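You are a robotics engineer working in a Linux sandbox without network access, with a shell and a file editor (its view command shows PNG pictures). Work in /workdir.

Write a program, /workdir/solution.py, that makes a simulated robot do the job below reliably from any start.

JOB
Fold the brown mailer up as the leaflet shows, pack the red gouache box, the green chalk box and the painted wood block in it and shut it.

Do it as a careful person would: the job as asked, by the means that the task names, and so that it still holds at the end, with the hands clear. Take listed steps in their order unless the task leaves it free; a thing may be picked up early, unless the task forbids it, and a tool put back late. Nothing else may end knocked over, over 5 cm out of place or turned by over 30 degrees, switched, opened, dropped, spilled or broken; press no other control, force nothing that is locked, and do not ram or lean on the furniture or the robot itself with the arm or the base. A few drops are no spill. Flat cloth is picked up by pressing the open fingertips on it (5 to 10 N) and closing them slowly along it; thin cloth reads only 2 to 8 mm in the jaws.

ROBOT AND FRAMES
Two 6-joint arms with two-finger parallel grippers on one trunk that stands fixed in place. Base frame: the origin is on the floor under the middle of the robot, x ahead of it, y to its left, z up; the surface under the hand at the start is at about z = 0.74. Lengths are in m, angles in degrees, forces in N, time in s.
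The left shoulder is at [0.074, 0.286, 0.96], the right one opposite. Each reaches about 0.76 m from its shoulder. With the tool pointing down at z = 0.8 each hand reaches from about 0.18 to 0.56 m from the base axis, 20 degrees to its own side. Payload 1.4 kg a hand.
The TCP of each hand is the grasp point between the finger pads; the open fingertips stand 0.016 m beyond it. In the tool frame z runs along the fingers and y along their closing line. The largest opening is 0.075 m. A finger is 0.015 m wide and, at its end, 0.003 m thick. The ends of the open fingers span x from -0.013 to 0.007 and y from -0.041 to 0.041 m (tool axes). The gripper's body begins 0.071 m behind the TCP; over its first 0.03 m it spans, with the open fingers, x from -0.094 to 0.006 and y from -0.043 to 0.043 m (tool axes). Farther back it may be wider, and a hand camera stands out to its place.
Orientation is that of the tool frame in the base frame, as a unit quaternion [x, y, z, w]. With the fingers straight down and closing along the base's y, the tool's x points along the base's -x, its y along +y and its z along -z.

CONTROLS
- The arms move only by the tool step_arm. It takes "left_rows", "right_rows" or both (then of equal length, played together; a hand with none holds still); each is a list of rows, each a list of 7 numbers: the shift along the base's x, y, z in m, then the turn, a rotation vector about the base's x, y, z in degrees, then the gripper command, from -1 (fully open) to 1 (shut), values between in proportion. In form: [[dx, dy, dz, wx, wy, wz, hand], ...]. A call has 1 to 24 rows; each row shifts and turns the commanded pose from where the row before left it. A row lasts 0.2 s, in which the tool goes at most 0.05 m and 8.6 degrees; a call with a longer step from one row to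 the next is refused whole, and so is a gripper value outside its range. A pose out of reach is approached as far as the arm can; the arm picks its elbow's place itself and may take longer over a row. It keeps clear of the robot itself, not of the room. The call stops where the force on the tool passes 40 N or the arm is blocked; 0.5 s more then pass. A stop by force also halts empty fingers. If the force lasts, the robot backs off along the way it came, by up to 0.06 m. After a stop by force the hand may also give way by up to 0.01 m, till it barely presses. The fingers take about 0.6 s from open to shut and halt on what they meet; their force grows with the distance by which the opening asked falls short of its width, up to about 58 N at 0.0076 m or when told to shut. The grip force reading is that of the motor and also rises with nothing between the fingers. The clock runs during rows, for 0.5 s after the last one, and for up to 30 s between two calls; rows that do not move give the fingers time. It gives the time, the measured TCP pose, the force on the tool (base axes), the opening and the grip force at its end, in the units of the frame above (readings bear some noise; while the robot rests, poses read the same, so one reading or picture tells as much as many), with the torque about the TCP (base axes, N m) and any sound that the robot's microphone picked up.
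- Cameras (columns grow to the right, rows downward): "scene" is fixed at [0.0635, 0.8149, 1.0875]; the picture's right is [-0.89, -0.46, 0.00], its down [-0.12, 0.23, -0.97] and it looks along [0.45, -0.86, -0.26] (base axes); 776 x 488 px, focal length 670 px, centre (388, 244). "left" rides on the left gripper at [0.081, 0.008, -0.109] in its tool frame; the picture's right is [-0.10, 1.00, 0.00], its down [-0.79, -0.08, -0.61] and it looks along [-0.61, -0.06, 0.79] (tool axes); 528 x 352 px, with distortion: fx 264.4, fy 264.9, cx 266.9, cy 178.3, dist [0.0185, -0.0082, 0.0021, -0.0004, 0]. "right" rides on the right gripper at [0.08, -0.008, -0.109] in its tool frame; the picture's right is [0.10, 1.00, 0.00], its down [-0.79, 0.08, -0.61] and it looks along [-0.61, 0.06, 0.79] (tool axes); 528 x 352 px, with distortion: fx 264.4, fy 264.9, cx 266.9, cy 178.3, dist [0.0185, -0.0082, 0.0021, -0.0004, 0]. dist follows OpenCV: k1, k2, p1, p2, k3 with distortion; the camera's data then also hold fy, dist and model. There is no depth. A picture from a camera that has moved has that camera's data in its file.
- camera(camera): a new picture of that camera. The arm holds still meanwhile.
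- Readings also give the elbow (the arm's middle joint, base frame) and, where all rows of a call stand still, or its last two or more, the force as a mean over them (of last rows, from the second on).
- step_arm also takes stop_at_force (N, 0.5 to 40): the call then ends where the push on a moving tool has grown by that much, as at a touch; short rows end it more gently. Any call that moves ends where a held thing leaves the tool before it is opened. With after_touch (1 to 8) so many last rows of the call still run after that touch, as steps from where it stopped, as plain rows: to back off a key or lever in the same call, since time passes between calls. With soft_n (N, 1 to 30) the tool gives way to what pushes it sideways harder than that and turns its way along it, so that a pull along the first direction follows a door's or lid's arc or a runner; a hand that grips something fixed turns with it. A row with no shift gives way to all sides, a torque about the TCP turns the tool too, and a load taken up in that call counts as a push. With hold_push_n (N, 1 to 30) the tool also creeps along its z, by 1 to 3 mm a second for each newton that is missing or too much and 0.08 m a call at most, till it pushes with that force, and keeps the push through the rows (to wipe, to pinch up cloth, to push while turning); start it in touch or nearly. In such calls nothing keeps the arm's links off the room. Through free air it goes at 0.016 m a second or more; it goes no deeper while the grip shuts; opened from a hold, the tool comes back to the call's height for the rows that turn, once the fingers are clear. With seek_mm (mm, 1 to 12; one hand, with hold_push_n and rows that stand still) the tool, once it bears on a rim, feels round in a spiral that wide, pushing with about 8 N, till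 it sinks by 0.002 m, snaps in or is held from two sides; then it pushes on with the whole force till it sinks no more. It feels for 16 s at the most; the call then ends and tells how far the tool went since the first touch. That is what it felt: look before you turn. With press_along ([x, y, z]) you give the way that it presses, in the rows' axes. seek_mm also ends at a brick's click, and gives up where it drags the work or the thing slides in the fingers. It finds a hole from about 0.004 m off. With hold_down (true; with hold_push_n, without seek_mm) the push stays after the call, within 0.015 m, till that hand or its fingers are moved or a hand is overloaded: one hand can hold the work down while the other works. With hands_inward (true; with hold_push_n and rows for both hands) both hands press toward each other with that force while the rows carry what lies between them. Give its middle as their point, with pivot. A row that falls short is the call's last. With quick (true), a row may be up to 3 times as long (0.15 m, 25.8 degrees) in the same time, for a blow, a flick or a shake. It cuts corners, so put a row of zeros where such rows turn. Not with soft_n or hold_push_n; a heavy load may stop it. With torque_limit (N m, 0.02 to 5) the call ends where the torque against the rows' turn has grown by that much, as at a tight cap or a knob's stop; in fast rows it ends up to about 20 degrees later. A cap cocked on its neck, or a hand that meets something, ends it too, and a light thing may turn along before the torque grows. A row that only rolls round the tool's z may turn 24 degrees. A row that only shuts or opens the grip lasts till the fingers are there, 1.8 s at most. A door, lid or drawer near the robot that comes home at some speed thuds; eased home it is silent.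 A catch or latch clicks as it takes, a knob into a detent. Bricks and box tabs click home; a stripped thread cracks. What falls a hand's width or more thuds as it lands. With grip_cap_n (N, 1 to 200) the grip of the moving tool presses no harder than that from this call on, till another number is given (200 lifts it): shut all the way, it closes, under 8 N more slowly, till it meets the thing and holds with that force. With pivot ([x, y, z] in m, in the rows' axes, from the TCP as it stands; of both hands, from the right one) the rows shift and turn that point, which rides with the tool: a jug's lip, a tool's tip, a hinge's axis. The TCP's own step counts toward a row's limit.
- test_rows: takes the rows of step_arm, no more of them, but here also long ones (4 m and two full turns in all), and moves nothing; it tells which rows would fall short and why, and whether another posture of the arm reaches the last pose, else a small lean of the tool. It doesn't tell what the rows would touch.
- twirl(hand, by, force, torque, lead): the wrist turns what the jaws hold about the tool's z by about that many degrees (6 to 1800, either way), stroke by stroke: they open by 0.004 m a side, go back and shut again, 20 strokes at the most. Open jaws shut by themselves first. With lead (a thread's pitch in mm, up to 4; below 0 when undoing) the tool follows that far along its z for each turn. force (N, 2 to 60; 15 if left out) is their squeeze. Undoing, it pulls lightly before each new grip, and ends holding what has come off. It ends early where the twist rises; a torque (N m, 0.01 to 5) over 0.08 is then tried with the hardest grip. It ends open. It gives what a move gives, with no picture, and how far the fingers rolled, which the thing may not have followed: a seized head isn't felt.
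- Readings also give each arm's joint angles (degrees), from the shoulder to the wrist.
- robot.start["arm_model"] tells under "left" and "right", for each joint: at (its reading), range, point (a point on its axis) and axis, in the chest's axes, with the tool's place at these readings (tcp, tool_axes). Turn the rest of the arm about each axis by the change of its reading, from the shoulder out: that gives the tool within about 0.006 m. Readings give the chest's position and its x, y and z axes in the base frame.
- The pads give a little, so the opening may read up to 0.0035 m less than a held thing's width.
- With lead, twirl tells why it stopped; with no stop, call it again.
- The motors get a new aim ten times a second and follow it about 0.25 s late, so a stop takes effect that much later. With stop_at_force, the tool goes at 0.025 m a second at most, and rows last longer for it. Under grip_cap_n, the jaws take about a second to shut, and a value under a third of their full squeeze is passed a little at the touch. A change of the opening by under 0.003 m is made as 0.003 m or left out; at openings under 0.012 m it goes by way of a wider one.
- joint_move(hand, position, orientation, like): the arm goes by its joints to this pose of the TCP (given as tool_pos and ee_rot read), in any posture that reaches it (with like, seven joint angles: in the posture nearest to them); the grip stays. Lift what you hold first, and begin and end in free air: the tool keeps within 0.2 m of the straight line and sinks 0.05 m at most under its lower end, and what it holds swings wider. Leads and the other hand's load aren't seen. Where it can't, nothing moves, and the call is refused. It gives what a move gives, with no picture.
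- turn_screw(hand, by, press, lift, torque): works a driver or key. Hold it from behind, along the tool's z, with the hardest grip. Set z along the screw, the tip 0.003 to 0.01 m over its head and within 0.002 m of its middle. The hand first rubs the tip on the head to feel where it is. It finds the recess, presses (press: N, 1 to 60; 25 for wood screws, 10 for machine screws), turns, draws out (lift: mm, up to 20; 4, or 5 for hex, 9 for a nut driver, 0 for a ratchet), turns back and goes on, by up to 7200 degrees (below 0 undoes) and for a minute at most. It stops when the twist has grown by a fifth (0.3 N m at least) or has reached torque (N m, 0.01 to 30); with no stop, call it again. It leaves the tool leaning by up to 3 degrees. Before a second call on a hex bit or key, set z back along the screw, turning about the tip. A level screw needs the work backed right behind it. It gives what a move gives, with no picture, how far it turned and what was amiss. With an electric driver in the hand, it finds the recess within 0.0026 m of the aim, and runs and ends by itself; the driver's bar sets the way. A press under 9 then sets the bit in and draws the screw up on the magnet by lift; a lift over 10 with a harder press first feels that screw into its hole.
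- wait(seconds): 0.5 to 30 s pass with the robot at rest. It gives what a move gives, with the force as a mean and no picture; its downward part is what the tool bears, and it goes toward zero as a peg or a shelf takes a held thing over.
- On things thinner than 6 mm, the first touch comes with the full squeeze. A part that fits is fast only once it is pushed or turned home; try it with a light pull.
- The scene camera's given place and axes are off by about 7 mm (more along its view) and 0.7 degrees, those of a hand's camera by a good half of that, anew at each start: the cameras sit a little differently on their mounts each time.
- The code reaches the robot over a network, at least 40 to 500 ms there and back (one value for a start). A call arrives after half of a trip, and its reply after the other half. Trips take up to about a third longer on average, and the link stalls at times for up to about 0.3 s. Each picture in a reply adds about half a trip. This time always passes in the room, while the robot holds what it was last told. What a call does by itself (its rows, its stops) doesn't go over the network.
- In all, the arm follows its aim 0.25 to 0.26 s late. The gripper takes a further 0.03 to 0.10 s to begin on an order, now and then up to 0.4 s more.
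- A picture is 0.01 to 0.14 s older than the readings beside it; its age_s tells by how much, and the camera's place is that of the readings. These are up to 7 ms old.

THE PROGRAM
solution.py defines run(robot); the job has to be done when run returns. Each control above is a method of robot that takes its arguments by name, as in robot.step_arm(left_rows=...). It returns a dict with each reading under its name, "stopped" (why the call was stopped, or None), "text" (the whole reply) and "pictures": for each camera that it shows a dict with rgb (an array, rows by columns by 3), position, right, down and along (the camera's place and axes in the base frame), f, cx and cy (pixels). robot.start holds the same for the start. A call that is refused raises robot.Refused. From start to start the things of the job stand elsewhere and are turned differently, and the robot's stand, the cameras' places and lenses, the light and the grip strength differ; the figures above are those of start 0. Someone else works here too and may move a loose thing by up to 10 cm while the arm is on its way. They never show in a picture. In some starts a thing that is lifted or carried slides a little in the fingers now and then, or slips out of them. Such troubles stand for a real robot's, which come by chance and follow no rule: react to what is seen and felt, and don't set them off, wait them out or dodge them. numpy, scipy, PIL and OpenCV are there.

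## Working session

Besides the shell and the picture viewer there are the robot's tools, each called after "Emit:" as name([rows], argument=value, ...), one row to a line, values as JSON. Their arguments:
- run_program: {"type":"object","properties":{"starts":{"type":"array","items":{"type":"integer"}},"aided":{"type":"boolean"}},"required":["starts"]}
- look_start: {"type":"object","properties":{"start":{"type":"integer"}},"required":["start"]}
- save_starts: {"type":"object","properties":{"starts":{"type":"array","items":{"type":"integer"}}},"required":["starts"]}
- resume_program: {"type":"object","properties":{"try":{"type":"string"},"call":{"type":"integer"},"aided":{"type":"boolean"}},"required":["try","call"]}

Start 0 reads:
time: 0.0
left_tool_pos: [0.2672, 0.0628, 1.0008]
left_ee_rot: [0.007, 1.0, -0.004, 0.007]
left_contact_force: [1.3, 0.4, 0.0]
left_moment: [0.01, -0.01, 0.02]
left_finger_gap: 0.0749
left_gripper_force: 0.0
left_joint angles: [43.5, 15.7, 0.0, 81.8, 81.6, 90.2, 42.7]
left_elbow: [0.126, 0.237, 1.214]
right_tool_pos: [0.2905, -0.1636, 0.9897]
right_ee_rot: [-0.005, 1.0, 0.01, 0.001]
right_contact_force: [0.0, 0.0, 0.0]
right_moment: [0.03, -0.02, 0.0]
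right_finger_gap: 0.0749
right_gripper_force: 0.1
right_joint angles: [26.0, 7.0, 0.0, 94.9, 77.5, 89.1, 25.4]
right_elbow: [0.107, -0.2769, 1.2219]
chest position: [0.0, -0.0001, 0.96]
chest axes: [[1.0, -0.0002, 0.0], [0.0002, 1.0, 0.0], [0.0, 0.0, 1.0]]
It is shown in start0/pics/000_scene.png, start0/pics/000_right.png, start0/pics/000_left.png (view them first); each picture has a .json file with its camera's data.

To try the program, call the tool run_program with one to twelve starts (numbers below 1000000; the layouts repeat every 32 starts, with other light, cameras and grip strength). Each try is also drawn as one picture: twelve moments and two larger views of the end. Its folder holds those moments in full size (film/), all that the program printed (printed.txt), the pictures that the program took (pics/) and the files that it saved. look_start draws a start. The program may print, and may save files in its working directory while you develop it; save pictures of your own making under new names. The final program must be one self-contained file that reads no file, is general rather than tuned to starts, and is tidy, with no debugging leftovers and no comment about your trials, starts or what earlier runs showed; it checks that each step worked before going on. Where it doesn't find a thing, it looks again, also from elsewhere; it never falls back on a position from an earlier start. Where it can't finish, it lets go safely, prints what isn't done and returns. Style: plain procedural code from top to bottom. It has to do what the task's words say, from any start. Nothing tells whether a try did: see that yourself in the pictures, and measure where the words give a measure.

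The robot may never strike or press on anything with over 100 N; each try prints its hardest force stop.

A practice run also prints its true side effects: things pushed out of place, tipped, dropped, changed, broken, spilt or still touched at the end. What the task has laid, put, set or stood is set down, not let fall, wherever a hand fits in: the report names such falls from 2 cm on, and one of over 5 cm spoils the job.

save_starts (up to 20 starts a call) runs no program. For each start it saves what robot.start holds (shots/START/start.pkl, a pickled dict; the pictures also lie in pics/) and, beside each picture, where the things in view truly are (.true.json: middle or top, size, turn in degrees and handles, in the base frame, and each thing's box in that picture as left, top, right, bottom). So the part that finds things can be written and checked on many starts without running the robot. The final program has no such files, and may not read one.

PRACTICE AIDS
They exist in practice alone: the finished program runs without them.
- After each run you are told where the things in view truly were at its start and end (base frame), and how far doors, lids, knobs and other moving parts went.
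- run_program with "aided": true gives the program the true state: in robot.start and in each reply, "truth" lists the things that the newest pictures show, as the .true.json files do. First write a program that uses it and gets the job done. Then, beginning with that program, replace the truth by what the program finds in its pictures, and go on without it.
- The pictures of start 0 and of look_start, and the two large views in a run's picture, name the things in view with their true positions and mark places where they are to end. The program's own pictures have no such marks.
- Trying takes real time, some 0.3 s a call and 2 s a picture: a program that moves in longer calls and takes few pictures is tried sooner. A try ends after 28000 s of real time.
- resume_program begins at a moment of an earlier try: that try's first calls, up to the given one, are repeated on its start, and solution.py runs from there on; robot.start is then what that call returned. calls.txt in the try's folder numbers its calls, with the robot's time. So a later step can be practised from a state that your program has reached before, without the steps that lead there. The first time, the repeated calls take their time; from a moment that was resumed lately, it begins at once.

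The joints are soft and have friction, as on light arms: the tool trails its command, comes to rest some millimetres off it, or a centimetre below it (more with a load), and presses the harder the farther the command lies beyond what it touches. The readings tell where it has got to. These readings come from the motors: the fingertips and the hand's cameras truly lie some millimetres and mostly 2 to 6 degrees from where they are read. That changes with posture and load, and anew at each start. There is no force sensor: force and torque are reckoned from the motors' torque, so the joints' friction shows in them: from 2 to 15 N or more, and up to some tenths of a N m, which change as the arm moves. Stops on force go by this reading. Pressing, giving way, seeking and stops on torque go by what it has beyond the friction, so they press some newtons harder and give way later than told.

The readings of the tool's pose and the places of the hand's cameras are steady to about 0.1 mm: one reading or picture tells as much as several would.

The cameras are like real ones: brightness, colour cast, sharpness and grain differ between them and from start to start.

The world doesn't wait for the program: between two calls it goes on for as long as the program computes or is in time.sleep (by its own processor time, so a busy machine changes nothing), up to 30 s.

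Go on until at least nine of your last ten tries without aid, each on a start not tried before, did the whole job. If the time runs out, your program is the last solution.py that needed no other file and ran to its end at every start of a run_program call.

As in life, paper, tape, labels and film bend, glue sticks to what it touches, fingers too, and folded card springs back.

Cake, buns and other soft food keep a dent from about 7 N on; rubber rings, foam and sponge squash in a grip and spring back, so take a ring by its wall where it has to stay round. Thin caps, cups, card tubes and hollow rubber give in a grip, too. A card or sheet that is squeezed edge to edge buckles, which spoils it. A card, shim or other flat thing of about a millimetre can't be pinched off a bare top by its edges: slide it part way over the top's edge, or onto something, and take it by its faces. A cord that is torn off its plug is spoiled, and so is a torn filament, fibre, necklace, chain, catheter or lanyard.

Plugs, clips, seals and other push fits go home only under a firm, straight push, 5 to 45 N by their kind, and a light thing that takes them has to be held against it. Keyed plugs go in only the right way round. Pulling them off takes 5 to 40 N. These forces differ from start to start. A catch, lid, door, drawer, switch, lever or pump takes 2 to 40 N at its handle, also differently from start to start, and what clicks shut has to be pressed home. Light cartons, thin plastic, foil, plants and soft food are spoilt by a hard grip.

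```bash
cd /workdir; ls -laR . | head -50; cat start0/pics/*.json; nproc; free -g; python3 -V
```

```text
.:
total 16
drwxr-xr-x  4 agent agent 4096 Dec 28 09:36 .
drwxr-xr-x 22 root  root  4096 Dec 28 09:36 ..
drwxr-xr-x  2 agent agent 4096 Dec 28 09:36 pics
drwxr-xr-x  3 agent agent 4096 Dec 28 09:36 start0

./pics:
total 8
drwxr-xr-x 2 agent agent 4096 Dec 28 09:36 .
drwxr-xr-x 4 agent agent 4096 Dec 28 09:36 ..

./start0:
total 12
drwxr-xr-x 3 agent agent 4096 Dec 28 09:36 .
drwxr-xr-x 4 agent agent 4096 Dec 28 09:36 ..
drwxr-xr-x 2 agent agent 4096 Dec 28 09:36 pics

./start0/pics:
total 1204
drwxr-xr-x 2 agent agent   4096 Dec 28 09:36 .
drwxr-xr-x 3 agent agent   4096 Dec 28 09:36 ..
-rw-r--r-- 1 agent agent    277 Jan  1  1970 000_left.json
-rw-r--r-- 1 agent agent 306174 Jan  1  1970 000_left.png
-rw-r--r-- 1 agent agent    277 Jan  1  1970 000_right.json
-rw-r--r-- 1 agent agent 267568 Jan  1  1970 000_right.png
-rw-r--r-- 1 agent agent    198 Jan  1  1970 000_scene.json
-rw-r--r-- 1 agent agent 633173 Jan  1  1970 000_scene.png
{"position": [0.1842, 0.0723, 1.109], "right": [0.1108, 0.9939, -0.0067], "down": [0.7777, -0.0825, 0.6233], "along": [0.6189, -0.0742, -0.782], "f": 264.4, "cx": 266.9, "cy": 178.3, "fy": 264.9, "dist": [0.0185, -0.0082, 0.0021, -0.0004, 0], "model": "radial", "age_s": 0.045}{"position": [0.2097, -0.174, 1.0989], "right": [-0.1091, 0.9938, 0.0188], "down": [0.7849, 0.0745, 0.6151], "along": [0.6099, 0.0819, -0.7882], "f": 264.4, "cx": 266.9, "cy": 178.3, "fy": 264.9, "dist": [0.0185, -0.0082, 0.0021, -0.0004, 0], "model": "radial", "age_s": 0.035}{"position": [0.0635, 0.8149, 1.0875], "right": [-0.8869, -0.462, 0.0], "down": [-0.1202, 0.2308, -0.9656], "along": [0.4461, -0.8563, -0.2602], "f": 670.4, "cx": 388.0, "cy": 244.0, "age_s":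 0.025}2
               total        used        free      shared  buff/cache   available
Mem:               3           0           3           0           0           3
Swap:              0           0           0
Python 3.13.15
```

View /workdir/start0/pics/000_scene.png

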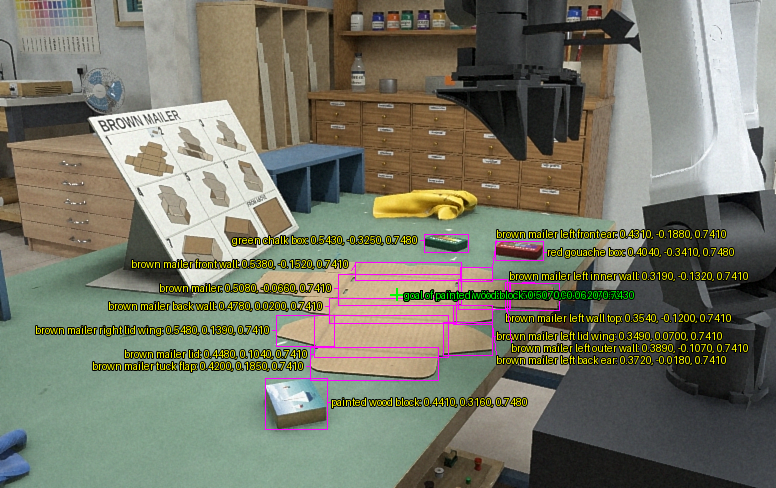

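View /workdir/start0/pics/000_right.png

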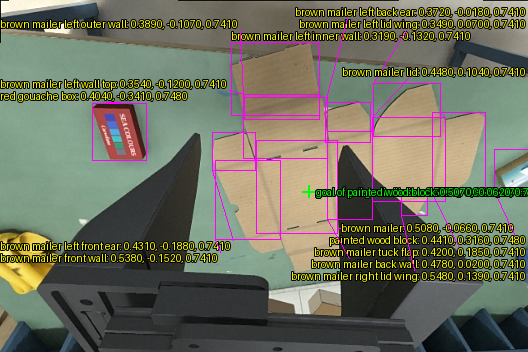

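View /workdir/start0/pics/000_left.png

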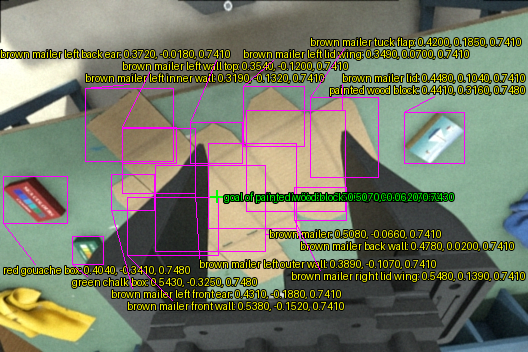

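Emit:
save_starts(starts=[0,1,2,3,4,5,6,7,8,9,10,11,12,13,14,15])

```text
shots/0: start.pkl, pics/000_scene.true.json, pics/000_right.true.json, pics/000_left.true.json
shots/1: start.pkl, pics/000_scene.true.json, pics/000_right.true.json, pics/000_left.true.json
shots/2: start.pkl, pics/000_scene.true.json, pics/000_right.true.json, pics/000_left.true.json
shots/3: start.pkl, pics/000_scene.true.json, pics/000_right.true.json, pics/000_left.true.json
shots/4: start.pkl, pics/000_scene.true.json, pics/000_right.true.json, pics/000_left.true.json
shots/5: start.pkl, pics/000_scene.true.json, pics/000_right.true.json, pics/000_left.true.json
shots/6: start.pkl, pics/000_scene.true.json, pics/000_right.true.json, pics/000_left.true.json
shots/7: start.pkl, pics/000_scene.true.json, pics/000_right.true.json, pics/000_left.true.json
shots/8: start.pkl, pics/000_scene.true.json, pics/000_right.true.json, pics/000_left.true.json
shots/9: start.pkl, pics/000_scene.true.json, pics/000_right.true.json, pics/000_left.true.json
shots/10: start.pkl, pics/000_scene.true.json, pics/000_right.true.json, pics/000_left.true.json
shots/11: start.pkl, pics/000_scene.true.json, pics/000_right.true.json, pics/000_left.true.json
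shots/12: start.pkl, pics/000_scene.true.json, pics/000_right.true.json, pics/000_left.true.json
shots/13: start.pkl, pics/000_scene.true.json, pics/000_right.true.json, pics/000_left.true.json
shots/14: start.pkl, pics/000_scene.true.json, pics/000_right.true.json, pics/000_left.true.json
shots/15: start.pkl, pics/000_scene.true.json, pics/000_right.true.json, pics/000_left.true.json
```

Emit:
look_start(start=1)

```text
time: 0.0
left_tool_pos: [0.3356, 0.2103, 0.9514]
left_ee_rot: [0.005, 1.0, 0.009, 0.0]
left_contact_force: [-0.4, -0.3, 0.2]
left_moment: [-0.01, -0.03, 0.0]
left_finger_gap: 0.075
left_gripper_force: 0.2
left_joint angles: [16.3, 13.6, 0.0, 95.8, 70.9, 91.0, 15.7]
left_elbow: [0.1391, 0.2768, 1.2168]
right_tool_pos: [0.2619, -0.0809, 1.0076]
right_ee_rot: [-0.006, 1.0, 0.003, 0.005]
right_contact_force: [0.5, -0.3, 0.1]
right_moment: [0.02, 0.0, 0.0]
right_finger_gap: 0.075
right_gripper_force: 0.1
right_joint angles: [41.8, 12.3, 0.0, 84.5, 82.4, 90.1, 41.1]
right_elbow: [0.117, -0.2489, 1.218]
chest position: [-0.0001, -0.0001, 0.9601]
chest axes: [[1.0, -0.0002, 0.0], [0.0002, 1.0, 0.0], [0.0, 0.0, 1.0]]
pictures: runs/002_start1/pics/000_scene.png, runs/002_start1/pics/000_right.png, runs/002_start1/pics/000_left.png
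```

```bash
cd /workdir; ls shots/0/pics; cat shots/0/pics/000_scene.true.json; python3 -c "
import pickle
d=pickle.load(open('shots/0/start.pkl','rb'))
for k,v in d.items():
    if k!='pictures': print(k,':',v)
for k,v in d['pictures'].items(): print(k,{a:b for a,b in v.items() if a!='rgb'})
"; pip list 2>/dev/null
```

```text
000_left.json
000_left.png
000_left.true.json
000_right.json
000_right.png
000_right.true.json
000_scene.json
000_scene.png
000_scene.true.json
{"time_s": 0.0, "things": [{"name": "brown mailer", "centre": [0.508, -0.066, 0.741], "size": [0.181, 0.113, 0.003], "yaw": 19.0, "tilt": 0, "foot_top_z": [0.74, 0.743], "box": [338, 274, 461, 305]}, {"name": "red gouache box", "centre": [0.404, -0.341, 0.748], "size": [0.078, 0.046, 0.017], "yaw": 2.0, "tilt": 0, "foot_top_z": [0.74, 0.757], "box": [495, 241, 543, 260]}, {"name": "brown mailer inside", "top": [0.507, -0.062, 0.743], "size": [0.137, 0.086], "yaw": 19.0}, {"name": "green chalk box", "centre": [0.543, -0.325, 0.748], "size": [0.072, 0.042, 0.016], "yaw": -10.0, "tilt": 0, "foot_top_z": [0.74, 0.756], "box": [424, 234, 468, 252]}, {"name": "painted wood block", "centre": [0.441, 0.316, 0.748], "size": [0.066, 0.05, 0.016], "yaw": -42.0, "tilt": 0, "foot_top_z": [0.74, 0.756], "box": [265, 378, 327, 429]}, {"name": "brown mailer left inner wall", "centre": [0.319, -0.132, 0.741], "handles": [[0.294, -0.141, 0.741]], "moves": "turns", "axis": [-0.33, 0.94, 0.0], "pivot": [0.351, -0.121, 0.741], "now": 0.0, "shut_open": [90.0, 0.0], "box": [509, 283, 559, 310]}, {"name": "brown mailer left wall top", "centre": [0.354, -0.12, 0.741], "moves": "turns", "axis": [-0.33, 0.94, 0.0], "pivot": [0.357, -0.119, 0.741], "now": 0.0, "shut_open": [90.0, 0.0], "box": [505, 282, 510, 308]}, {"name": "brown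 mailer left lid wing", "centre": [0.349, 0.07, 0.741], "handles": [[0.321, 0.071, 0.741]], "moves": "turns", "axis": [-0.33, 0.94, 0.0], "pivot": [0.374, 0.077, 0.741], "now": 0.0, "shut_open": [90.0, 0.0], "box": [443, 322, 492, 355]}, {"name": "brown mailer left outer wall", "centre": [0.389, -0.107, 0.741], "moves": "turns", "axis": [-0.33, 0.94, 0.0], "pivot": [0.422, -0.096, 0.741], "now": -0.0, "shut_open": [90.0, 0.0], "box": [458, 279, 507, 309]}, {"name": "brown mailer left front ear", "centre": [0.431, -0.188, 0.741], "handles": [[0.412, -0.19, 0.741]], "moves": "turns", "axis": [-0.33, 0.94, 0.0], "pivot": [0.456, -0.181, 0.741], "now": -0.0, "shut_open": [90.0, 0.0], "box": [460, 267, 492, 281]}, {"name": "brown mailer left back ear", "centre": [0.372, -0.018, 0.741], "handles": [[0.355, -0.029, 0.741]], "moves": "turns", "axis": [-0.33, 0.94, 0.0], "pivot": [0.395, -0.008, 0.741], "now": 0.0, "shut_open": [90.0, 0.0], "box": [453, 305, 492, 324]}, {"name": "brown mailer lid", "centre": [0.448, 0.104, 0.741], "moves": "turns", "axis": [0.94, 0.33, 0.0], "pivot": [0.466, 0.053, 0.741], "now": -0.0, "shut_open": [90.0, 0.0], "box": [314, 315, 448, 357]}, {"name": "brown mailer tuck flap", "centre": [0.42, 0.185, 0.741], "handles": [[0.412, 0.207, 0.741]], "moves": "turns", "axis": [0.94, 0.33, 0.0], "pivot": [0.43, 0.156, 0.741], "now": -0.0, "shut_open": [90.0, 0.0], "box": [310, 347, 438, 380]}, {"name": "brown mailer back wall", "centre": [0.478, 0.02, 0.741], "moves": "turns", "axis": [0.94, 0.33, 0.0], "pivot": [0.489, -0.013, 0.741], "now": -0.0, "shut_open": [90.0, 0.0], "box": [329, 298, 456, 323]}, {"name": "brown mailer front wall", "centre": [0.538, -0.152, 0.741], "moves": "turns", "axis": [-0.94, -0.33, 0.0], "pivot": [0.527, -0.119, 0.741], "now":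 0.0, "shut_open": [90.0, 0.0], "box": [355, 262, 461, 280]}, {"name": "brown mailer right lid wing", "centre": [0.548, 0.139, 0.741], "handles": [[0.569, 0.158, 0.741]], "moves": "turns", "axis": [0.33, -0.94, 0.0], "pivot": [0.524, 0.129, 0.741], "now": 0.0, "shut_open": [90.0, 0.0], "box": [276, 315, 334, 346]}]}stopped : None
text : time: 0.0
left_tool_pos: [0.2672, 0.0628, 1.0008]
left_ee_rot: [0.007, 1.0, -0.004, 0.007]
left_contact_force: [1.3, 0.4, 0.0]
left_moment: [0.01, -0.01, 0.02]
left_finger_gap: 0.0749
left_gripper_force: 0.0
left_joint angles: [43.5, 15.7, 0.0, 81.8, 81.6, 90.2, 42.7]
left_elbow: [0.126, 0.237, 1.214]
right_tool_pos: [0.2905, -0.1636, 0.9897]
right_ee_rot: [-0.005, 1.0, 0.01, 0.001]
right_contact_force: [0.0, 0.0, 0.0]
right_moment: [0.03, -0.02, 0.0]
right_finger_gap: 0.0749
right_gripper_force: 0.1
right_joint angles: [26.0, 7.0, 0.0, 94.9, 77.5, 89.1, 25.4]
right_elbow: [0.107, -0.2769, 1.2219]
chest position: [0.0, -0.0001, 0.96]
chest axes: [[1.0, -0.0002, 0.0], [0.0002, 1.0, 0.0], [0.0, 0.0, 1.0]]
time : 0.0
left_tool_pos : [0.2672, 0.0628, 1.0008]
left_ee_rot : [0.007, 1.0, -0.004, 0.007]
left_contact_force : [1.3, 0.4, 0.0]
left_moment : [0.01, -0.01, 0.02]
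left_finger_gap : 0.0749
left_gripper_force : 0.0
left_joint angles : [43.5, 15.7, 0.0, 81.8, 81.6, 90.2, 42.7]
left_elbow : [0.126, 0.237, 1.214]
right_tool_pos : [0.2905, -0.1636, 0.9897]
right_ee_rot : [-0.005, 1.0, 0.01, 0.001]
right_contact_force : [0.0, 0.0, 0.0]
right_moment : [0.03, -0.02, 0.0]
right_finger_gap : 0.0749
right_gripper_force : 0.1
right_joint angles : [26.0, 7.0, 0.0, 94.9, 77.5, 89.1, 25.4]
right_elbow : [0.107, -0.2769, 1.2219]
chest position : [0.0, -0.0001, 0.96]
chest axes : [[1.0, -0.0002, 0.0], [0.0002, 1.0, 0.0], [0.0, 0.0, 1.0]]
arm_model : {'left': {'at': [43.54, 15.66, 0.0, 81.82, 81.63, 90.16, 42.7], 'range': [[-148.0, 173.0], [-88.0, 118.0], [0.0, 0.0], [2.0, 175.0], [-88.0, 88.0], [2.0, 178.0], [-118.0, 118.0]], 'point': [[0.06, 0.3, -0.0409], [0.0745, 0.2862, 0.0], [0.0745, 0.2862, 0.0], [0.1261, 0.2371, 0.2542], [0.3079, 0.0644, 0.2818], [0.3374, 0.0364, 0.2084], [0.3092, 0.0633, 0.1725]], 'axis': [[0.0, 0.0, -1.0], [0.6888, 0.7249, 0.0], [0.0, 0.0, 0.0], [0.6888, 0.7249, 0.0], [0.6888, 0.7249, 0.0], [0.7248, -0.6887, 0.0155], [-0.0131, 0.0087, 0.9999]], 'slides': [False, False, False, False, False, False, False], 'tcp': [0.2669, 0.0628, 0.0409], 'tool_axes': [[-0.9998, 0.0146, -0.0133], [0.0147, 0.9999, -0.0085], [0.0131, -0.0087, -0.9999]]}, 'right': {'at': [26.0, 7.04, 0.0, 94.93, 77.48, 89.06, 25.42], 'range': [[-148.0, 173.0], [-88.0, 118.0], [0.0, 0.0], [2.0, 175.0], [-88.0, 88.0], [2.0, 178.0], [-118.0, 118.0]], 'point': [[0.06, -0.3, -0.0409], [0.078, -0.2912, 0.0], [0.078, -0.2912, 0.0], [0.107, -0.277, 0.262], [0.3336, -0.1665, 0.2699], [0.3698, -0.1489, 0.1963], [0.3343, -0.1655, 0.1606]], 'axis': [[0.0, 0.0, 1.0], [-0.4384, 0.8988, 0.0], [0.0, 0.0, 0.0], [-0.4384, 0.8988, 0.0], [-0.4384, 0.8988, 0.0], [-0.8987, -0.4384,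 -0.0096], [0.0014, 0.019, -0.9998]], 'slides': [False, False, False, False, False, False, False], 'tcp': [0.2905, -0.1635, 0.0296], 'tool_axes': [[-0.9999, -0.0103, -0.0016], [-0.0103, 0.9998, 0.019], [0.0014, 0.019, -0.9998]]}}
scene {'position': array([0.0635, 0.8149, 1.0875]), 'right': array([-0.8869, -0.462 ,  0.    ]), 'down': array([-0.1202,  0.2308, -0.9656]), 'along': array([ 0.4461, -0.8563, -0.2602]), 'f': 670.4, 'cx': 388.0, 'cy': 244.0, 'age_s': 0.025}
right {'position': array([ 0.2097, -0.174 ,  1.0989]), 'right': array([-0.1091,  0.9938,  0.0188]), 'down': array([0.7849, 0.0745, 0.6151]), 'along': array([ 0.6099,  0.0819, -0.7882]), 'f': 264.4, 'cx': 266.9, 'cy': 178.3, 'fy': 264.9, 'dist': array([ 0.0185, -0.0082,  0.0021, -0.0004,  0.    ]), 'model': 'radial', 'age_s': 0.035}
left {'position': array([0.1842, 0.0723, 1.109 ]), 'right': array([ 0.1108,  0.9939, -0.0067]), 'down': array([ 0.7777, -0.0825,  0.6233]), 'along': array([ 0.6189, -0.0742, -0.782 ]), 'f': 264.4, 'cx': 266.9, 'cy': 178.3, 'fy': 264.9, 'dist': array([ 0.0185, -0.0082,  0.0021, -0.0004,  0.    ]), 'model': 'radial', 'age_s': 0.045}
```

View /workdir/shots/0/pics/000_scene.png

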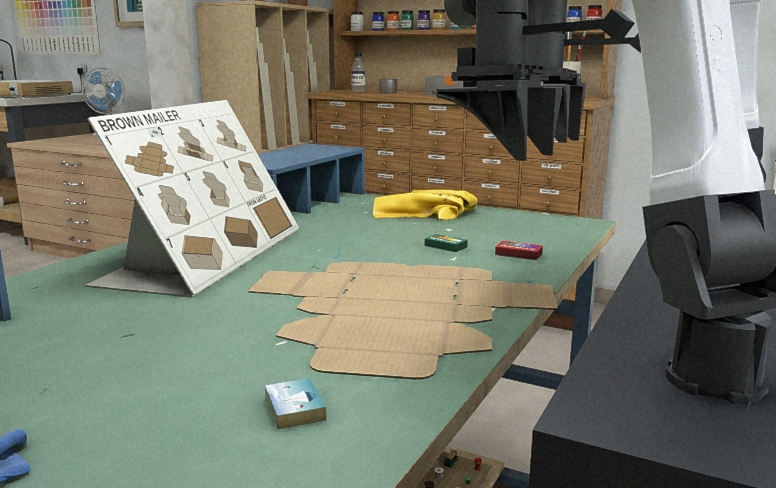

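```bash
cd /workdir; mkdir -p v; python3 -c "
import cv2,numpy as np
im=cv2.imread('shots/0/pics/000_scene.png')
src=np.float32([[88,117],[227,99],[300,228],[192,295]])
dst=np.float32([[0,0],[1200,0],[1200,1000],[0,1000]])
H=cv2.getPerspectiveTransform(src,dst)
cv2.imwrite('v/leaf.png',cv2.warpPerspective(im,H,(1200,1000),flags=cv2.INTER_CUBIC))
ims=[cv2.resize(cv2.imread(f'shots/{i}/pics/000_scene.png'),None,fx=0.62,fy=0.62,interpolation=cv2.INTER_AREA) for i in range(16)]
cv2.imwrite('v/all.png',np.vstack([np.hstack(ims[4*r:4*r+4]) for r in range(4)]))
import json
for i in range(16):
    T={}
    for c in ['scene','left','right']:
        for t in json.load(open(f'shots/{i}/pics/000_{c}.true.json'))['things']: T[t['name']]=t
    print(i)
    for n,t in T.items():
        if 'size' in t: print('  ',n,t.get('centre',t.get('top')),t['size'],t['yaw'])
"
```

```text
0
   brown mailer [0.508, -0.066, 0.741] [0.181, 0.113, 0.003] 19.0
   red gouache box [0.404, -0.341, 0.748] [0.078, 0.046, 0.017] 2.0
   brown mailer inside [0.507, -0.062, 0.743] [0.137, 0.086] 19.0
   green chalk box [0.543, -0.325, 0.748] [0.072, 0.042, 0.016] -10.0
   painted wood block [0.441, 0.316, 0.748] [0.066, 0.05, 0.016] -42.0
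1
   brown mailer [0.453, 0.125, 0.741] [0.181, 0.113, 0.003] -34.0
   red gouache box [0.32, -0.252, 0.748] [0.078, 0.046, 0.017] 90.0
   brown mailer inside [0.455, 0.128, 0.743] [0.137, 0.086] -34.0
   green chalk box [0.551, -0.225, 0.748] [0.072, 0.042, 0.016] 44.0
   painted wood block [0.412, 0.461, 0.748] [0.066, 0.05, 0.016] 126.0
2
   brown mailer [0.364, -0.041, 0.741] [0.181, 0.113, 0.003] -94.0
   red gouache box [0.329, -0.324, 0.748] [0.078, 0.046, 0.017] 178.0
   brown mailer inside [0.368, -0.041, 0.743] [0.137, 0.086] -94.0
   green chalk box [0.488, -0.299, 0.748] [0.072, 0.042, 0.016] 14.0
   painted wood block [0.483, 0.386, 0.748] [0.066, 0.05, 0.016] -164.0
3
   brown mailer [0.425, 0.114, 0.741] [0.181, 0.113, 0.003] -86.0
   red gouache box [0.364, -0.321, 0.748] [0.078, 0.046, 0.017] -19.0
   brown mailer inside [0.429, 0.114, 0.743] [0.137, 0.086] -86.0
   green chalk box [0.501, -0.307, 0.748] [0.072, 0.042, 0.016] -179.0
   painted wood block [0.466, 0.424, 0.748] [0.066, 0.05, 0.016] 102.0
4
   brown mailer [0.315, 0.148, 0.741] [0.181, 0.113, 0.003] -84.0
   red gouache box [0.335, -0.217, 0.748] [0.078, 0.046, 0.017] 47.0
   brown mailer inside [0.319, 0.148, 0.743] [0.137, 0.086] -84.0
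   green chalk box [0.448, -0.181, 0.748] [0.072, 0.042, 0.016] -73.0
   painted wood block [0.286, 0.497, 0.748] [0.066, 0.05, 0.016] -58.0
5
   brown mailer [0.467, 0.015, 0.741] [0.181, 0.113, 0.003] -91.0
   red gouache box [0.375, -0.299, 0.748] [0.078, 0.046, 0.017] 39.0
   brown mailer inside [0.471, 0.015, 0.743] [0.137, 0.086] -91.0
   green chalk box [0.564, -0.279, 0.748] [0.072, 0.042, 0.016] 1.0
   painted wood block [0.472, 0.367, 0.748] [0.066, 0.05, 0.016] 141.0
6
   brown mailer [0.301, -0.007, 0.741] [0.181, 0.113, 0.003] -83.0
   red gouache box [0.226, -0.385, 0.748] [0.078, 0.046, 0.017] -120.0
   brown mailer inside [0.305, -0.007, 0.743] [0.137, 0.086] -83.0
   green chalk box [0.346, -0.372, 0.748] [0.072, 0.042, 0.016] 7.0
   painted wood block [0.38, 0.318, 0.748] [0.066, 0.05, 0.016] -53.0
7
   brown mailer [0.416, 0.035, 0.741] [0.181, 0.113, 0.003] -122.0
   red gouache box [0.313, -0.257, 0.748] [0.078, 0.046, 0.017] 9.0
   brown mailer inside [0.419, 0.033, 0.743] [0.137, 0.086] -122.0
   green chalk box [0.411, -0.271, 0.748] [0.072, 0.042, 0.016] -135.0
   painted wood block [0.383, 0.428, 0.748] [0.066, 0.05, 0.016] 93.0
8
   brown mailer [0.382, -0.009, 0.741] [0.181, 0.113, 0.003] -110.0
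   red gouache box [0.309, -0.351, 0.748] [0.078, 0.046, 0.017] 160.0
   brown mailer inside [0.385, -0.011, 0.743] [0.137, 0.086] -110.0
   green chalk box [0.411, -0.318, 0.748] [0.072, 0.042, 0.016] -69.0
   painted wood block [0.408, 0.362, 0.748] [0.066, 0.05, 0.016] 61.0
9
   brown mailer [0.489, 0.125, 0.741] [0.181, 0.113, 0.003] -166.0
   red gouache box [0.369, -0.243, 0.748] [0.078, 0.046, 0.017] -24.0
   brown mailer inside [0.49, 0.121, 0.743] [0.137, 0.086] -166.0
   green chalk box [0.595, -0.264, 0.748] [0.072, 0.042, 0.016] -67.0
   painted wood block [0.443, 0.405, 0.748] [0.066, 0.05, 0.016] 160.0
10
   brown mailer [0.452, 0.107, 0.741] [0.181, 0.113, 0.003] -124.0
   red gouache box [0.439, -0.248, 0.748] [0.078, 0.046, 0.017] -102.0
   brown mailer inside [0.455, 0.105, 0.743] [0.137, 0.086] -124.0
   green chalk box [0.592, -0.261, 0.748] [0.072, 0.042, 0.016] 109.0
   painted wood block [0.431, 0.42, 0.748] [0.066, 0.05, 0.016] -139.0
11
   brown mailer [0.303, 0.003, 0.741] [0.181, 0.113, 0.003] -109.0
   red gouache box [0.252, -0.318, 0.748] [0.078, 0.046, 0.017] -48.0
   brown mailer inside [0.307, 0.001, 0.743] [0.137, 0.086] -109.0
   green chalk box [0.391, -0.344, 0.748] [0.072, 0.042, 0.016] 1.0
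   painted wood block [0.375, 0.361, 0.748] [0.066, 0.05, 0.016] 141.0
12
   brown mailer [0.461, 0.027, 0.741] [0.181, 0.113, 0.003] -96.0
   red gouache box [0.418, -0.347, 0.748] [0.078, 0.046, 0.017] 174.0
   brown mailer inside [0.465, 0.027, 0.743] [0.137, 0.086] -96.0
   green chalk box [0.578, -0.342, 0.748] [0.072, 0.042, 0.016] 33.0
   painted wood block [0.526, 0.372, 0.748] [0.066, 0.05, 0.016] -101.0
13
   brown mailer [0.433, 0.188, 0.741] [0.181, 0.113, 0.003] -134.0
   red gouache box [0.363, -0.204, 0.748] [0.078, 0.046, 0.017] -156.0
   brown mailer inside [0.436, 0.185, 0.743] [0.137, 0.086] -134.0
   green chalk box [0.493, -0.181, 0.748] [0.072, 0.042, 0.016] -143.0
   painted wood block [0.387, 0.497, 0.748] [0.066, 0.05, 0.016] 135.0
14
   brown mailer [0.456, 0.041, 0.741] [0.181, 0.113, 0.003] -37.0
   red gouache box [0.382, -0.271, 0.748] [0.078, 0.046, 0.017] -152.0
   brown mailer inside [0.458, 0.045, 0.743] [0.137, 0.086] -37.0
   green chalk box [0.575, -0.212, 0.748] [0.072, 0.042, 0.016] 53.0
   painted wood block [0.49, 0.429, 0.748] [0.066, 0.05, 0.016] -61.0
15
   brown mailer [0.4, -0.052, 0.741] [0.181, 0.113, 0.003] -86.0
   red gouache box [0.382, -0.353, 0.748] [0.078, 0.046, 0.017] -162.0
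   brown mailer inside [0.404, -0.051, 0.743] [0.137, 0.086] -86.0
   green chalk box [0.55, -0.374, 0.748] [0.072, 0.042, 0.016] -155.0
   painted wood block [0.47, 0.342, 0.748] [0.066, 0.05, 0.016] 14.0
```

View /workdir/v/leaf.png

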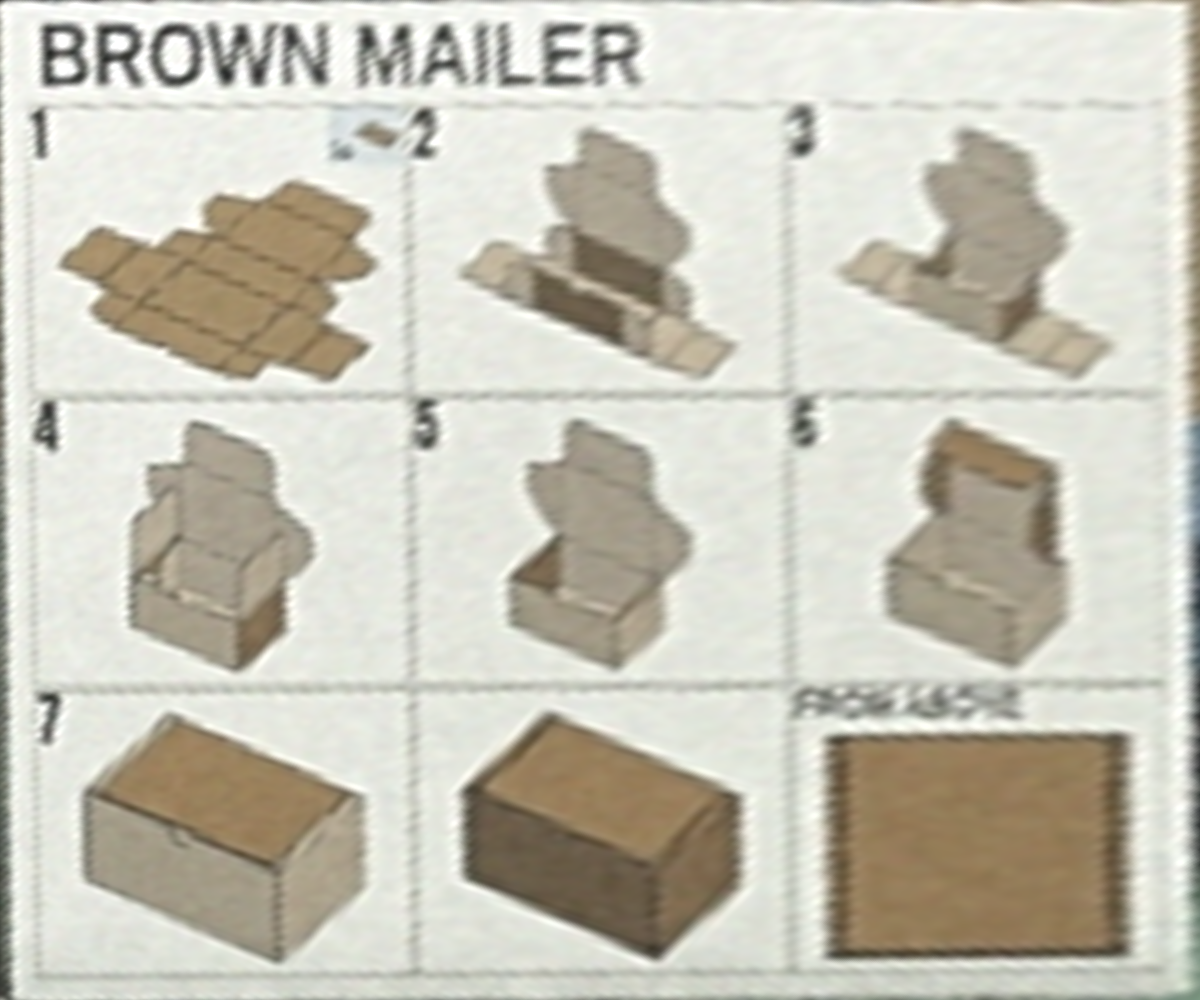

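View /workdir/v/all.png

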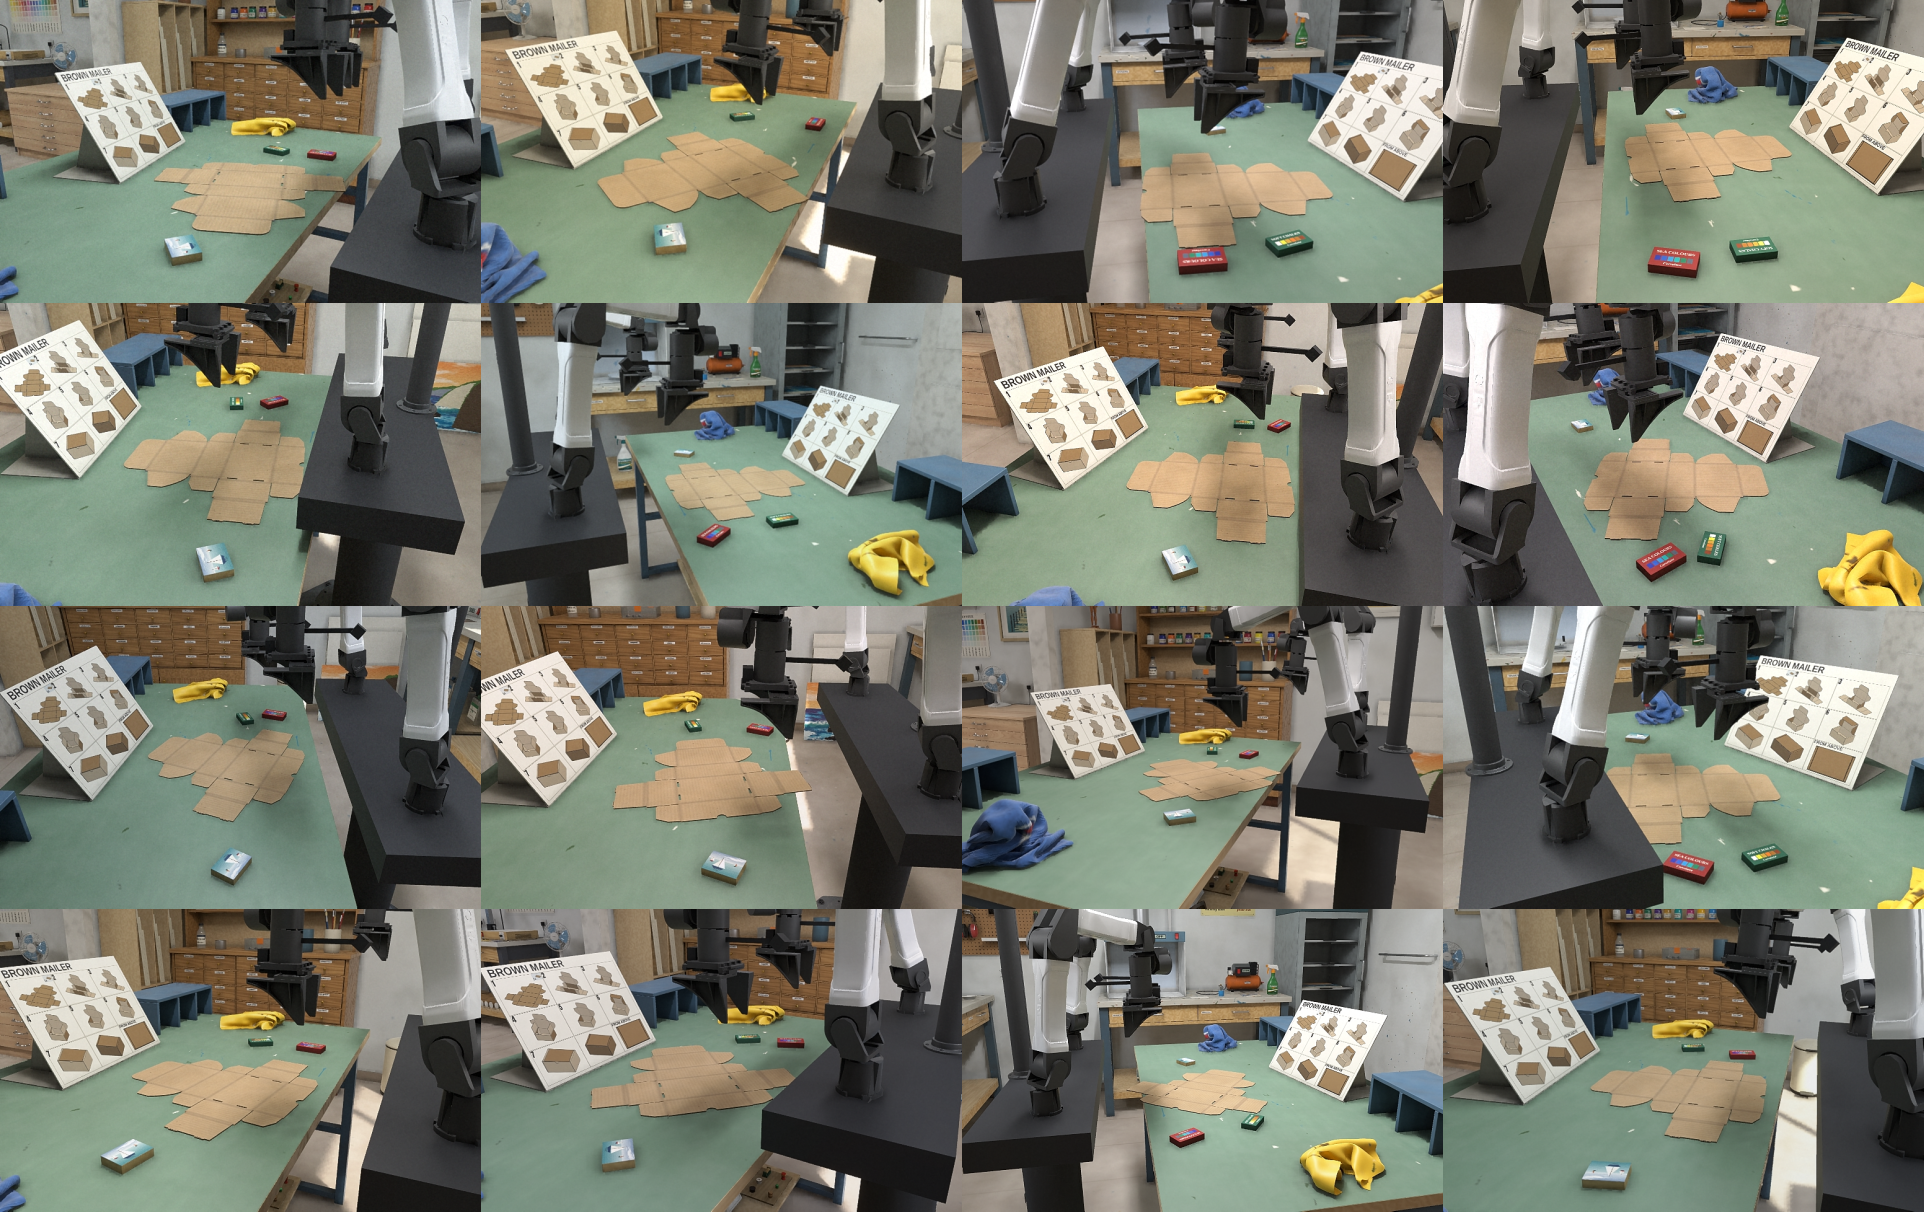

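Emit:
save_starts(starts=[16,17,18,19,20,21,22,23,24,25,26,27,28,29,30,31])

```text
shots/16: start.pkl, pics/000_scene.true.json, pics/000_right.true.json, pics/000_left.true.json
shots/17: start.pkl, pics/000_scene.true.json, pics/000_right.true.json, pics/000_left.true.json
shots/18: start.pkl, pics/000_scene.true.json, pics/000_right.true.json, pics/000_left.true.json
shots/19: start.pkl, pics/000_scene.true.json, pics/000_right.true.json, pics/000_left.true.json
shots/20: start.pkl, pics/000_scene.true.json, pics/000_right.true.json, pics/000_left.true.json
shots/21: start.pkl, pics/000_scene.true.json, pics/000_right.true.json, pics/000_left.true.json
shots/22: start.pkl, pics/000_scene.true.json, pics/000_right.true.json, pics/000_left.true.json
shots/23: start.pkl, pics/000_scene.true.json, pics/000_right.true.json, pics/000_left.true.json
shots/24: start.pkl, pics/000_scene.true.json, pics/000_right.true.json, pics/000_left.true.json
shots/25: start.pkl, pics/000_scene.true.json, pics/000_right.true.json, pics/000_left.true.json
shots/26: start.pkl, pics/000_scene.true.json, pics/000_right.true.json, pics/000_left.true.json
shots/27: start.pkl, pics/000_scene.true.json, pics/000_right.true.json, pics/000_left.true.json
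shots/28: start.pkl, pics/000_scene.true.json, pics/000_right.true.json, pics/000_left.true.json
shots/29: start.pkl, pics/000_scene.true.json, pics/000_right.true.json, pics/000_left.true.json
shots/30: start.pkl, pics/000_scene.true.json, pics/000_right.true.json, pics/000_left.true.json
shots/31: start.pkl, pics/000_scene.true.json, pics/000_right.true.json, pics/000_left.true.json
```

```bash
cd /workdir; cat > geo.py <<'E'
import json,numpy as np,collections
acc=collections.defaultdict(list)
for i in range(32):
    T={}
    for c in ['scene','left','right']:
        for t in json.load(open(f'shots/{i}/pics/000_{c}.true.json'))['things']: T[t['name']]=t
    m=T['brown mailer']; c=np.array(m['centre']); 
    a=np.radians(m['yaw'])
    if 'brown mailer tuck flap' in T:
        d=np.array(T['brown mailer tuck flap']['handles'][0])-c; a=np.arctan2(d[1],d[0])-np.pi/2
    R=np.array([[np.cos(a),-np.sin(a),0],[np.sin(a),np.cos(a),0],[0,0,1]])
    print(i,m['centre'],m['yaw'],[(T[n]['centre'][:2],T[n]['yaw']) if n in T else None for n in ['red gouache box','green chalk box','painted wood block']], json.load(open(f'shots/{i}/pics/000_scene.json'))['position'])
    for n,t in T.items():
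        if 'pivot' in t:
            acc[n].append(np.r_[R.T@(np.array(t['centre'])-c),R.T@(np.array(t['pivot'])-c),R.T@np.array(t['axis']),R.T@(np.array(t.get('handles',[c])[0])-c),t['shut_open']])
np.set_printoptions(precision=1,suppress=True,linewidth=200)
for n,v in sorted(acc.items()):
    v=np.array(v).mean(0); print(n[13:].ljust(20),len(acc[n]),'c',v[:2]*1000,'piv',v[3:6]*1000,'ax',v[6:9],'h',v[9:11]*1000,v[12:])
E
python3 geo.py
```

```text
0 [0.508, -0.066, 0.741] 19.0 [([0.404, -0.341], 2.0), ([0.543, -0.325], -10.0), ([0.441, 0.316], -42.0)] [0.0635, 0.8149, 1.0875]
1 [0.453, 0.125, 0.741] -34.0 [([0.32, -0.252], 90.0), ([0.551, -0.225], 44.0), ([0.412, 0.461], 126.0)] [0.0959, 0.974, 1.1601]
2 [0.364, -0.041, 0.741] -94.0 [([0.329, -0.324], 178.0), ([0.488, -0.299], 14.0), ([0.483, 0.386], -164.0)] [0.2417, -0.8868, 1.1437]
3 [0.425, 0.114, 0.741] -86.0 [([0.364, -0.321], -19.0), ([0.501, -0.307], -179.0), ([0.466, 0.424], 102.0)] [0.2846, -0.8662, 1.1876]
4 [0.315, 0.148, 0.741] -84.0 [([0.335, -0.217], 47.0), ([0.448, -0.181], -73.0), ([0.286, 0.497], -58.0)] [0.1036, 0.98, 1.23]
5 [0.467, 0.015, 0.741] -91.0 [([0.375, -0.299], 39.0), ([0.564, -0.279], 1.0), ([0.472, 0.367], 141.0)] [0.094, -1.1466, 1.2202]
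6 [0.301, -0.007, 0.741] -83.0 [([0.226, -0.385], -120.0), ([0.346, -0.372], 7.0), ([0.38, 0.318], -53.0)] [0.2164, 0.8186, 1.2628]
7 [0.416, 0.035, 0.741] -122.0 [([0.313, -0.257], 9.0), ([0.411, -0.271], -135.0), ([0.383, 0.428], 93.0)] [0.0771, -0.7343, 1.225]
8 [0.382, -0.009, 0.741] -110.0 [([0.309, -0.351], 160.0), ([0.411, -0.318], -69.0), ([0.408, 0.362], 61.0)] [0.3616, 0.8675, 1.2696]
9 [0.489, 0.125, 0.741] -166.0 [([0.369, -0.243], -24.0), ([0.595, -0.264], -67.0), ([0.443, 0.405], 160.0)] [0.4088, 0.9073, 1.2107]
10 [0.452, 0.107, 0.741] -124.0 [([0.439, -0.248], -102.0), ([0.592, -0.261], 109.0), ([0.431, 0.42], -139.0)] [0.0539, 1.246, 1.1225]
11 [0.303, 0.003, 0.741] -109.0 [([0.252, -0.318], -48.0), ([0.391, -0.344], 1.0), ([0.375, 0.361], 141.0)] [0.0009, -0.8671, 1.1906]
12 [0.461, 0.027, 0.741] -96.0 [([0.418, -0.347], 174.0), ([0.578, -0.342], 33.0), ([0.526, 0.372], -101.0)] [0.1229, 0.8343, 1.0966]
13 [0.433, 0.188, 0.741] -134.0 [([0.363, -0.204], -156.0), ([0.493, -0.181], -143.0), ([0.387, 0.497], 135.0)] [-0.0596, 0.9176, 1.1207]
14 [0.456, 0.041, 0.741] -37.0 [([0.382, -0.271], -152.0), ([0.575, -0.212], 53.0), ([0.49, 0.429], -61.0)] [0.2369, -1.2138, 1.2026]
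15 [0.4, -0.052, 0.741] -86.0 [([0.382, -0.353], -162.0), ([0.55, -0.374], -155.0), ([0.47, 0.342], 14.0)] [0.1872, 0.7937, 1.1044]
16 [0.368, 0.065, 0.741] -55.0 [([0.315, -0.229], -128.0), ([0.434, -0.251], -171.0), ([0.351, 0.447], 16.0)] [0.1543, -1.1585, 1.2118]
17 [0.397, 0.11, 0.741] -23.0 [([0.337, -0.212], 77.0), ([0.421, -0.168], 123.0), ([0.332, 0.448], -81.0)] [0.5226, -0.8251, 1.1784]
18 [0.299, 0.093, 0.741] -104.0 [([0.241, -0.254], -80.0), ([0.439, -0.213], 93.0), ([0.315, 0.423], 130.0)] [0.0831, -0.8003, 1.1539]
19 [0.408, 0.02, 0.741] -92.0 [([0.306, -0.337], -98.0), ([0.552, -0.372], -66.0), ([0.466, 0.36], -122.0)] [0.1603, -1.2469, 1.3146]
20 [0.437, -0.085, 0.741] -70.0 [([0.35, -0.359], 59.0), ([0.529, -0.394], -30.0), ([0.481, 0.25], 129.0)] [0.2713, 0.8124, 1.0593]
21 [0.332, 0.041, 0.741] -87.0 [([0.261, -0.343], 9.0), ([0.43, -0.35], -45.0), ([0.371, 0.339], -80.0)] [0.3993, -0.9076, 1.2933]
22 [0.5, 0.079, 0.741] -136.0 [([0.36, -0.296], 22.0), ([0.593, -0.301], -74.0), ([0.478, 0.335], -82.0)] [0.3211, 0.9188, 1.1127]
23 [0.32, 0.168, 0.741] -131.0 [([0.222, -0.162], -136.0), ([0.351, -0.154], -6.0), ([0.287, 0.491], -59.0)] [0.2982, 1.0548, 1.2407]
24 [0.423, 0.075, 0.741] -122.0 [([0.396, -0.319], 3.0), ([0.546, -0.266], 116.0), ([0.459, 0.414], 106.0)] [0.1271, 0.8933, 1.2427]
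25 [0.405, 0.103, 0.741] -127.0 [([0.272, -0.252], -105.0), ([0.492, -0.27], -72.0), ([0.377, 0.397], -13.0)] [0.328, -0.8302, 1.2269]
26 [0.416, -0.035, 0.741] -79.0 [([0.329, -0.369], -175.0), ([0.482, -0.409], 159.0), ([0.448, 0.294], -103.0)] [0.4248, 0.8557, 1.1391]
27 [0.464, 0.01, 0.741] -158.0 [([0.402, -0.345], -77.0), ([0.512, -0.354], 28.0), ([0.448, 0.341], 45.0)] [-0.3296, -1.0203, 1.3127]
28 [0.375, 0.114, 0.741] -92.0 [([0.326, -0.273], -150.0), ([0.458, -0.255], -82.0), ([0.335, 0.425], 107.0)] [0.1559, 1.2567, 1.3287]
29 [0.312, 0.015, 0.741] -48.0 [([0.296, -0.361], -173.0), ([0.422, -0.412], -151.0), ([0.286, 0.293], 9.0)] [0.4957, -1.338, 1.1502]
30 [0.436, 0.027, 0.741] -12.0 [([0.374, -0.356], -4.0), ([0.491, -0.345], 1.0), ([0.386, 0.364], 132.0)] [0.4916, -0.9629, 1.1145]
31 [0.461, 0.073, 0.741] -55.0 [([0.364, -0.3], -88.0), ([0.507, -0.37], 71.0), ([0.383, 0.357], -168.0)] [-0.0212, -0.8325, 1.0621]
back wall            26 c [-0.1 91.2] piv [-0.1 56.5  0. ] ax [1. 0. 0.] h [0. 0.] [90.  0.]
front wall           29 c [ -0.  -90.7] piv [ -0.  -56.5   0. ] ax [-1. -0.  0.] h [0. 0.] [90.  0.]
left back ear        20 c [-112.6   89.6] piv [-87.4  91.7   0. ] ax [0. 1. 0.] h [-132.1   85.8] [90.  0.]
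left front ear       30 c [-112.7  -89.8] piv [-87.4 -91.8   0. ] ax [-0.  1.  0.] h [-131.8  -85.8] [90.  0.]
left inner wall      25 c [-200.6   -0.1] piv [-166.7   -0.3    0. ] ax [-0.  1.  0.] h [-227.    -0.4] [90.  0.]
left lid wing        8 c [-105.4  180.4] piv [-79.8 179.    0. ] ax [-0.  1.  0.] h [-131.6  191.2] [90.  0.]
left outer wall      31 c [-125.5   -0. ] piv [-90.8   0.1   0. ] ax [-0.  1.  0.] h [0. 0.] [90.  0.]
left wall top        31 c [-163.4   -0.3] piv [-159.8   -0.2    0. ] ax [-0.  1.  0.] h [0. 0.] [90.  0.]
lid                  5 c [ -0.5 180.4] piv [ -0.3 125.7   0. ] ax [1. 0. 0.] h [0. 0.] [90.  0.]
right back ear       21 c [112.5  89.8] piv [87.3 91.9  0. ] ax [ 0. -1.  0.] h [131.8  85.9] [90.  0.]
right front ear      27 c [112.6 -89.5] piv [ 87.3 -91.7   0. ] ax [-0. -1.  0.] h [131.9 -85.7] [90.  0.]
right inner wall     23 c [200.6   0.2] piv [166.6   0.2   0. ] ax [ 0. -1.  0.] h [227.    0.3] [90.  0.]
right lid wing       10 c [105.3 180.4] piv [ 79.6 178.9   0. ] ax [-0. -1.  0.] h [131.6 191.3] [90.  0.]
right outer wall     28 c [125.5   0. ] piv [90.8  0.   0. ] ax [-0. -1.  0.] h [0. 0.] [90.  0.]
right wall top       26 c [163.4   0.1] piv [159.9   0.1   0. ] ax [-0. -1.  0.] h [0. 0.] [90.  0.]
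tuck flap            2 c [  0.1 266. ] piv [  0.2 235.3   0. ] ax [1. 0. 0.] h [ -0.  289.4] [90.  0.]
```

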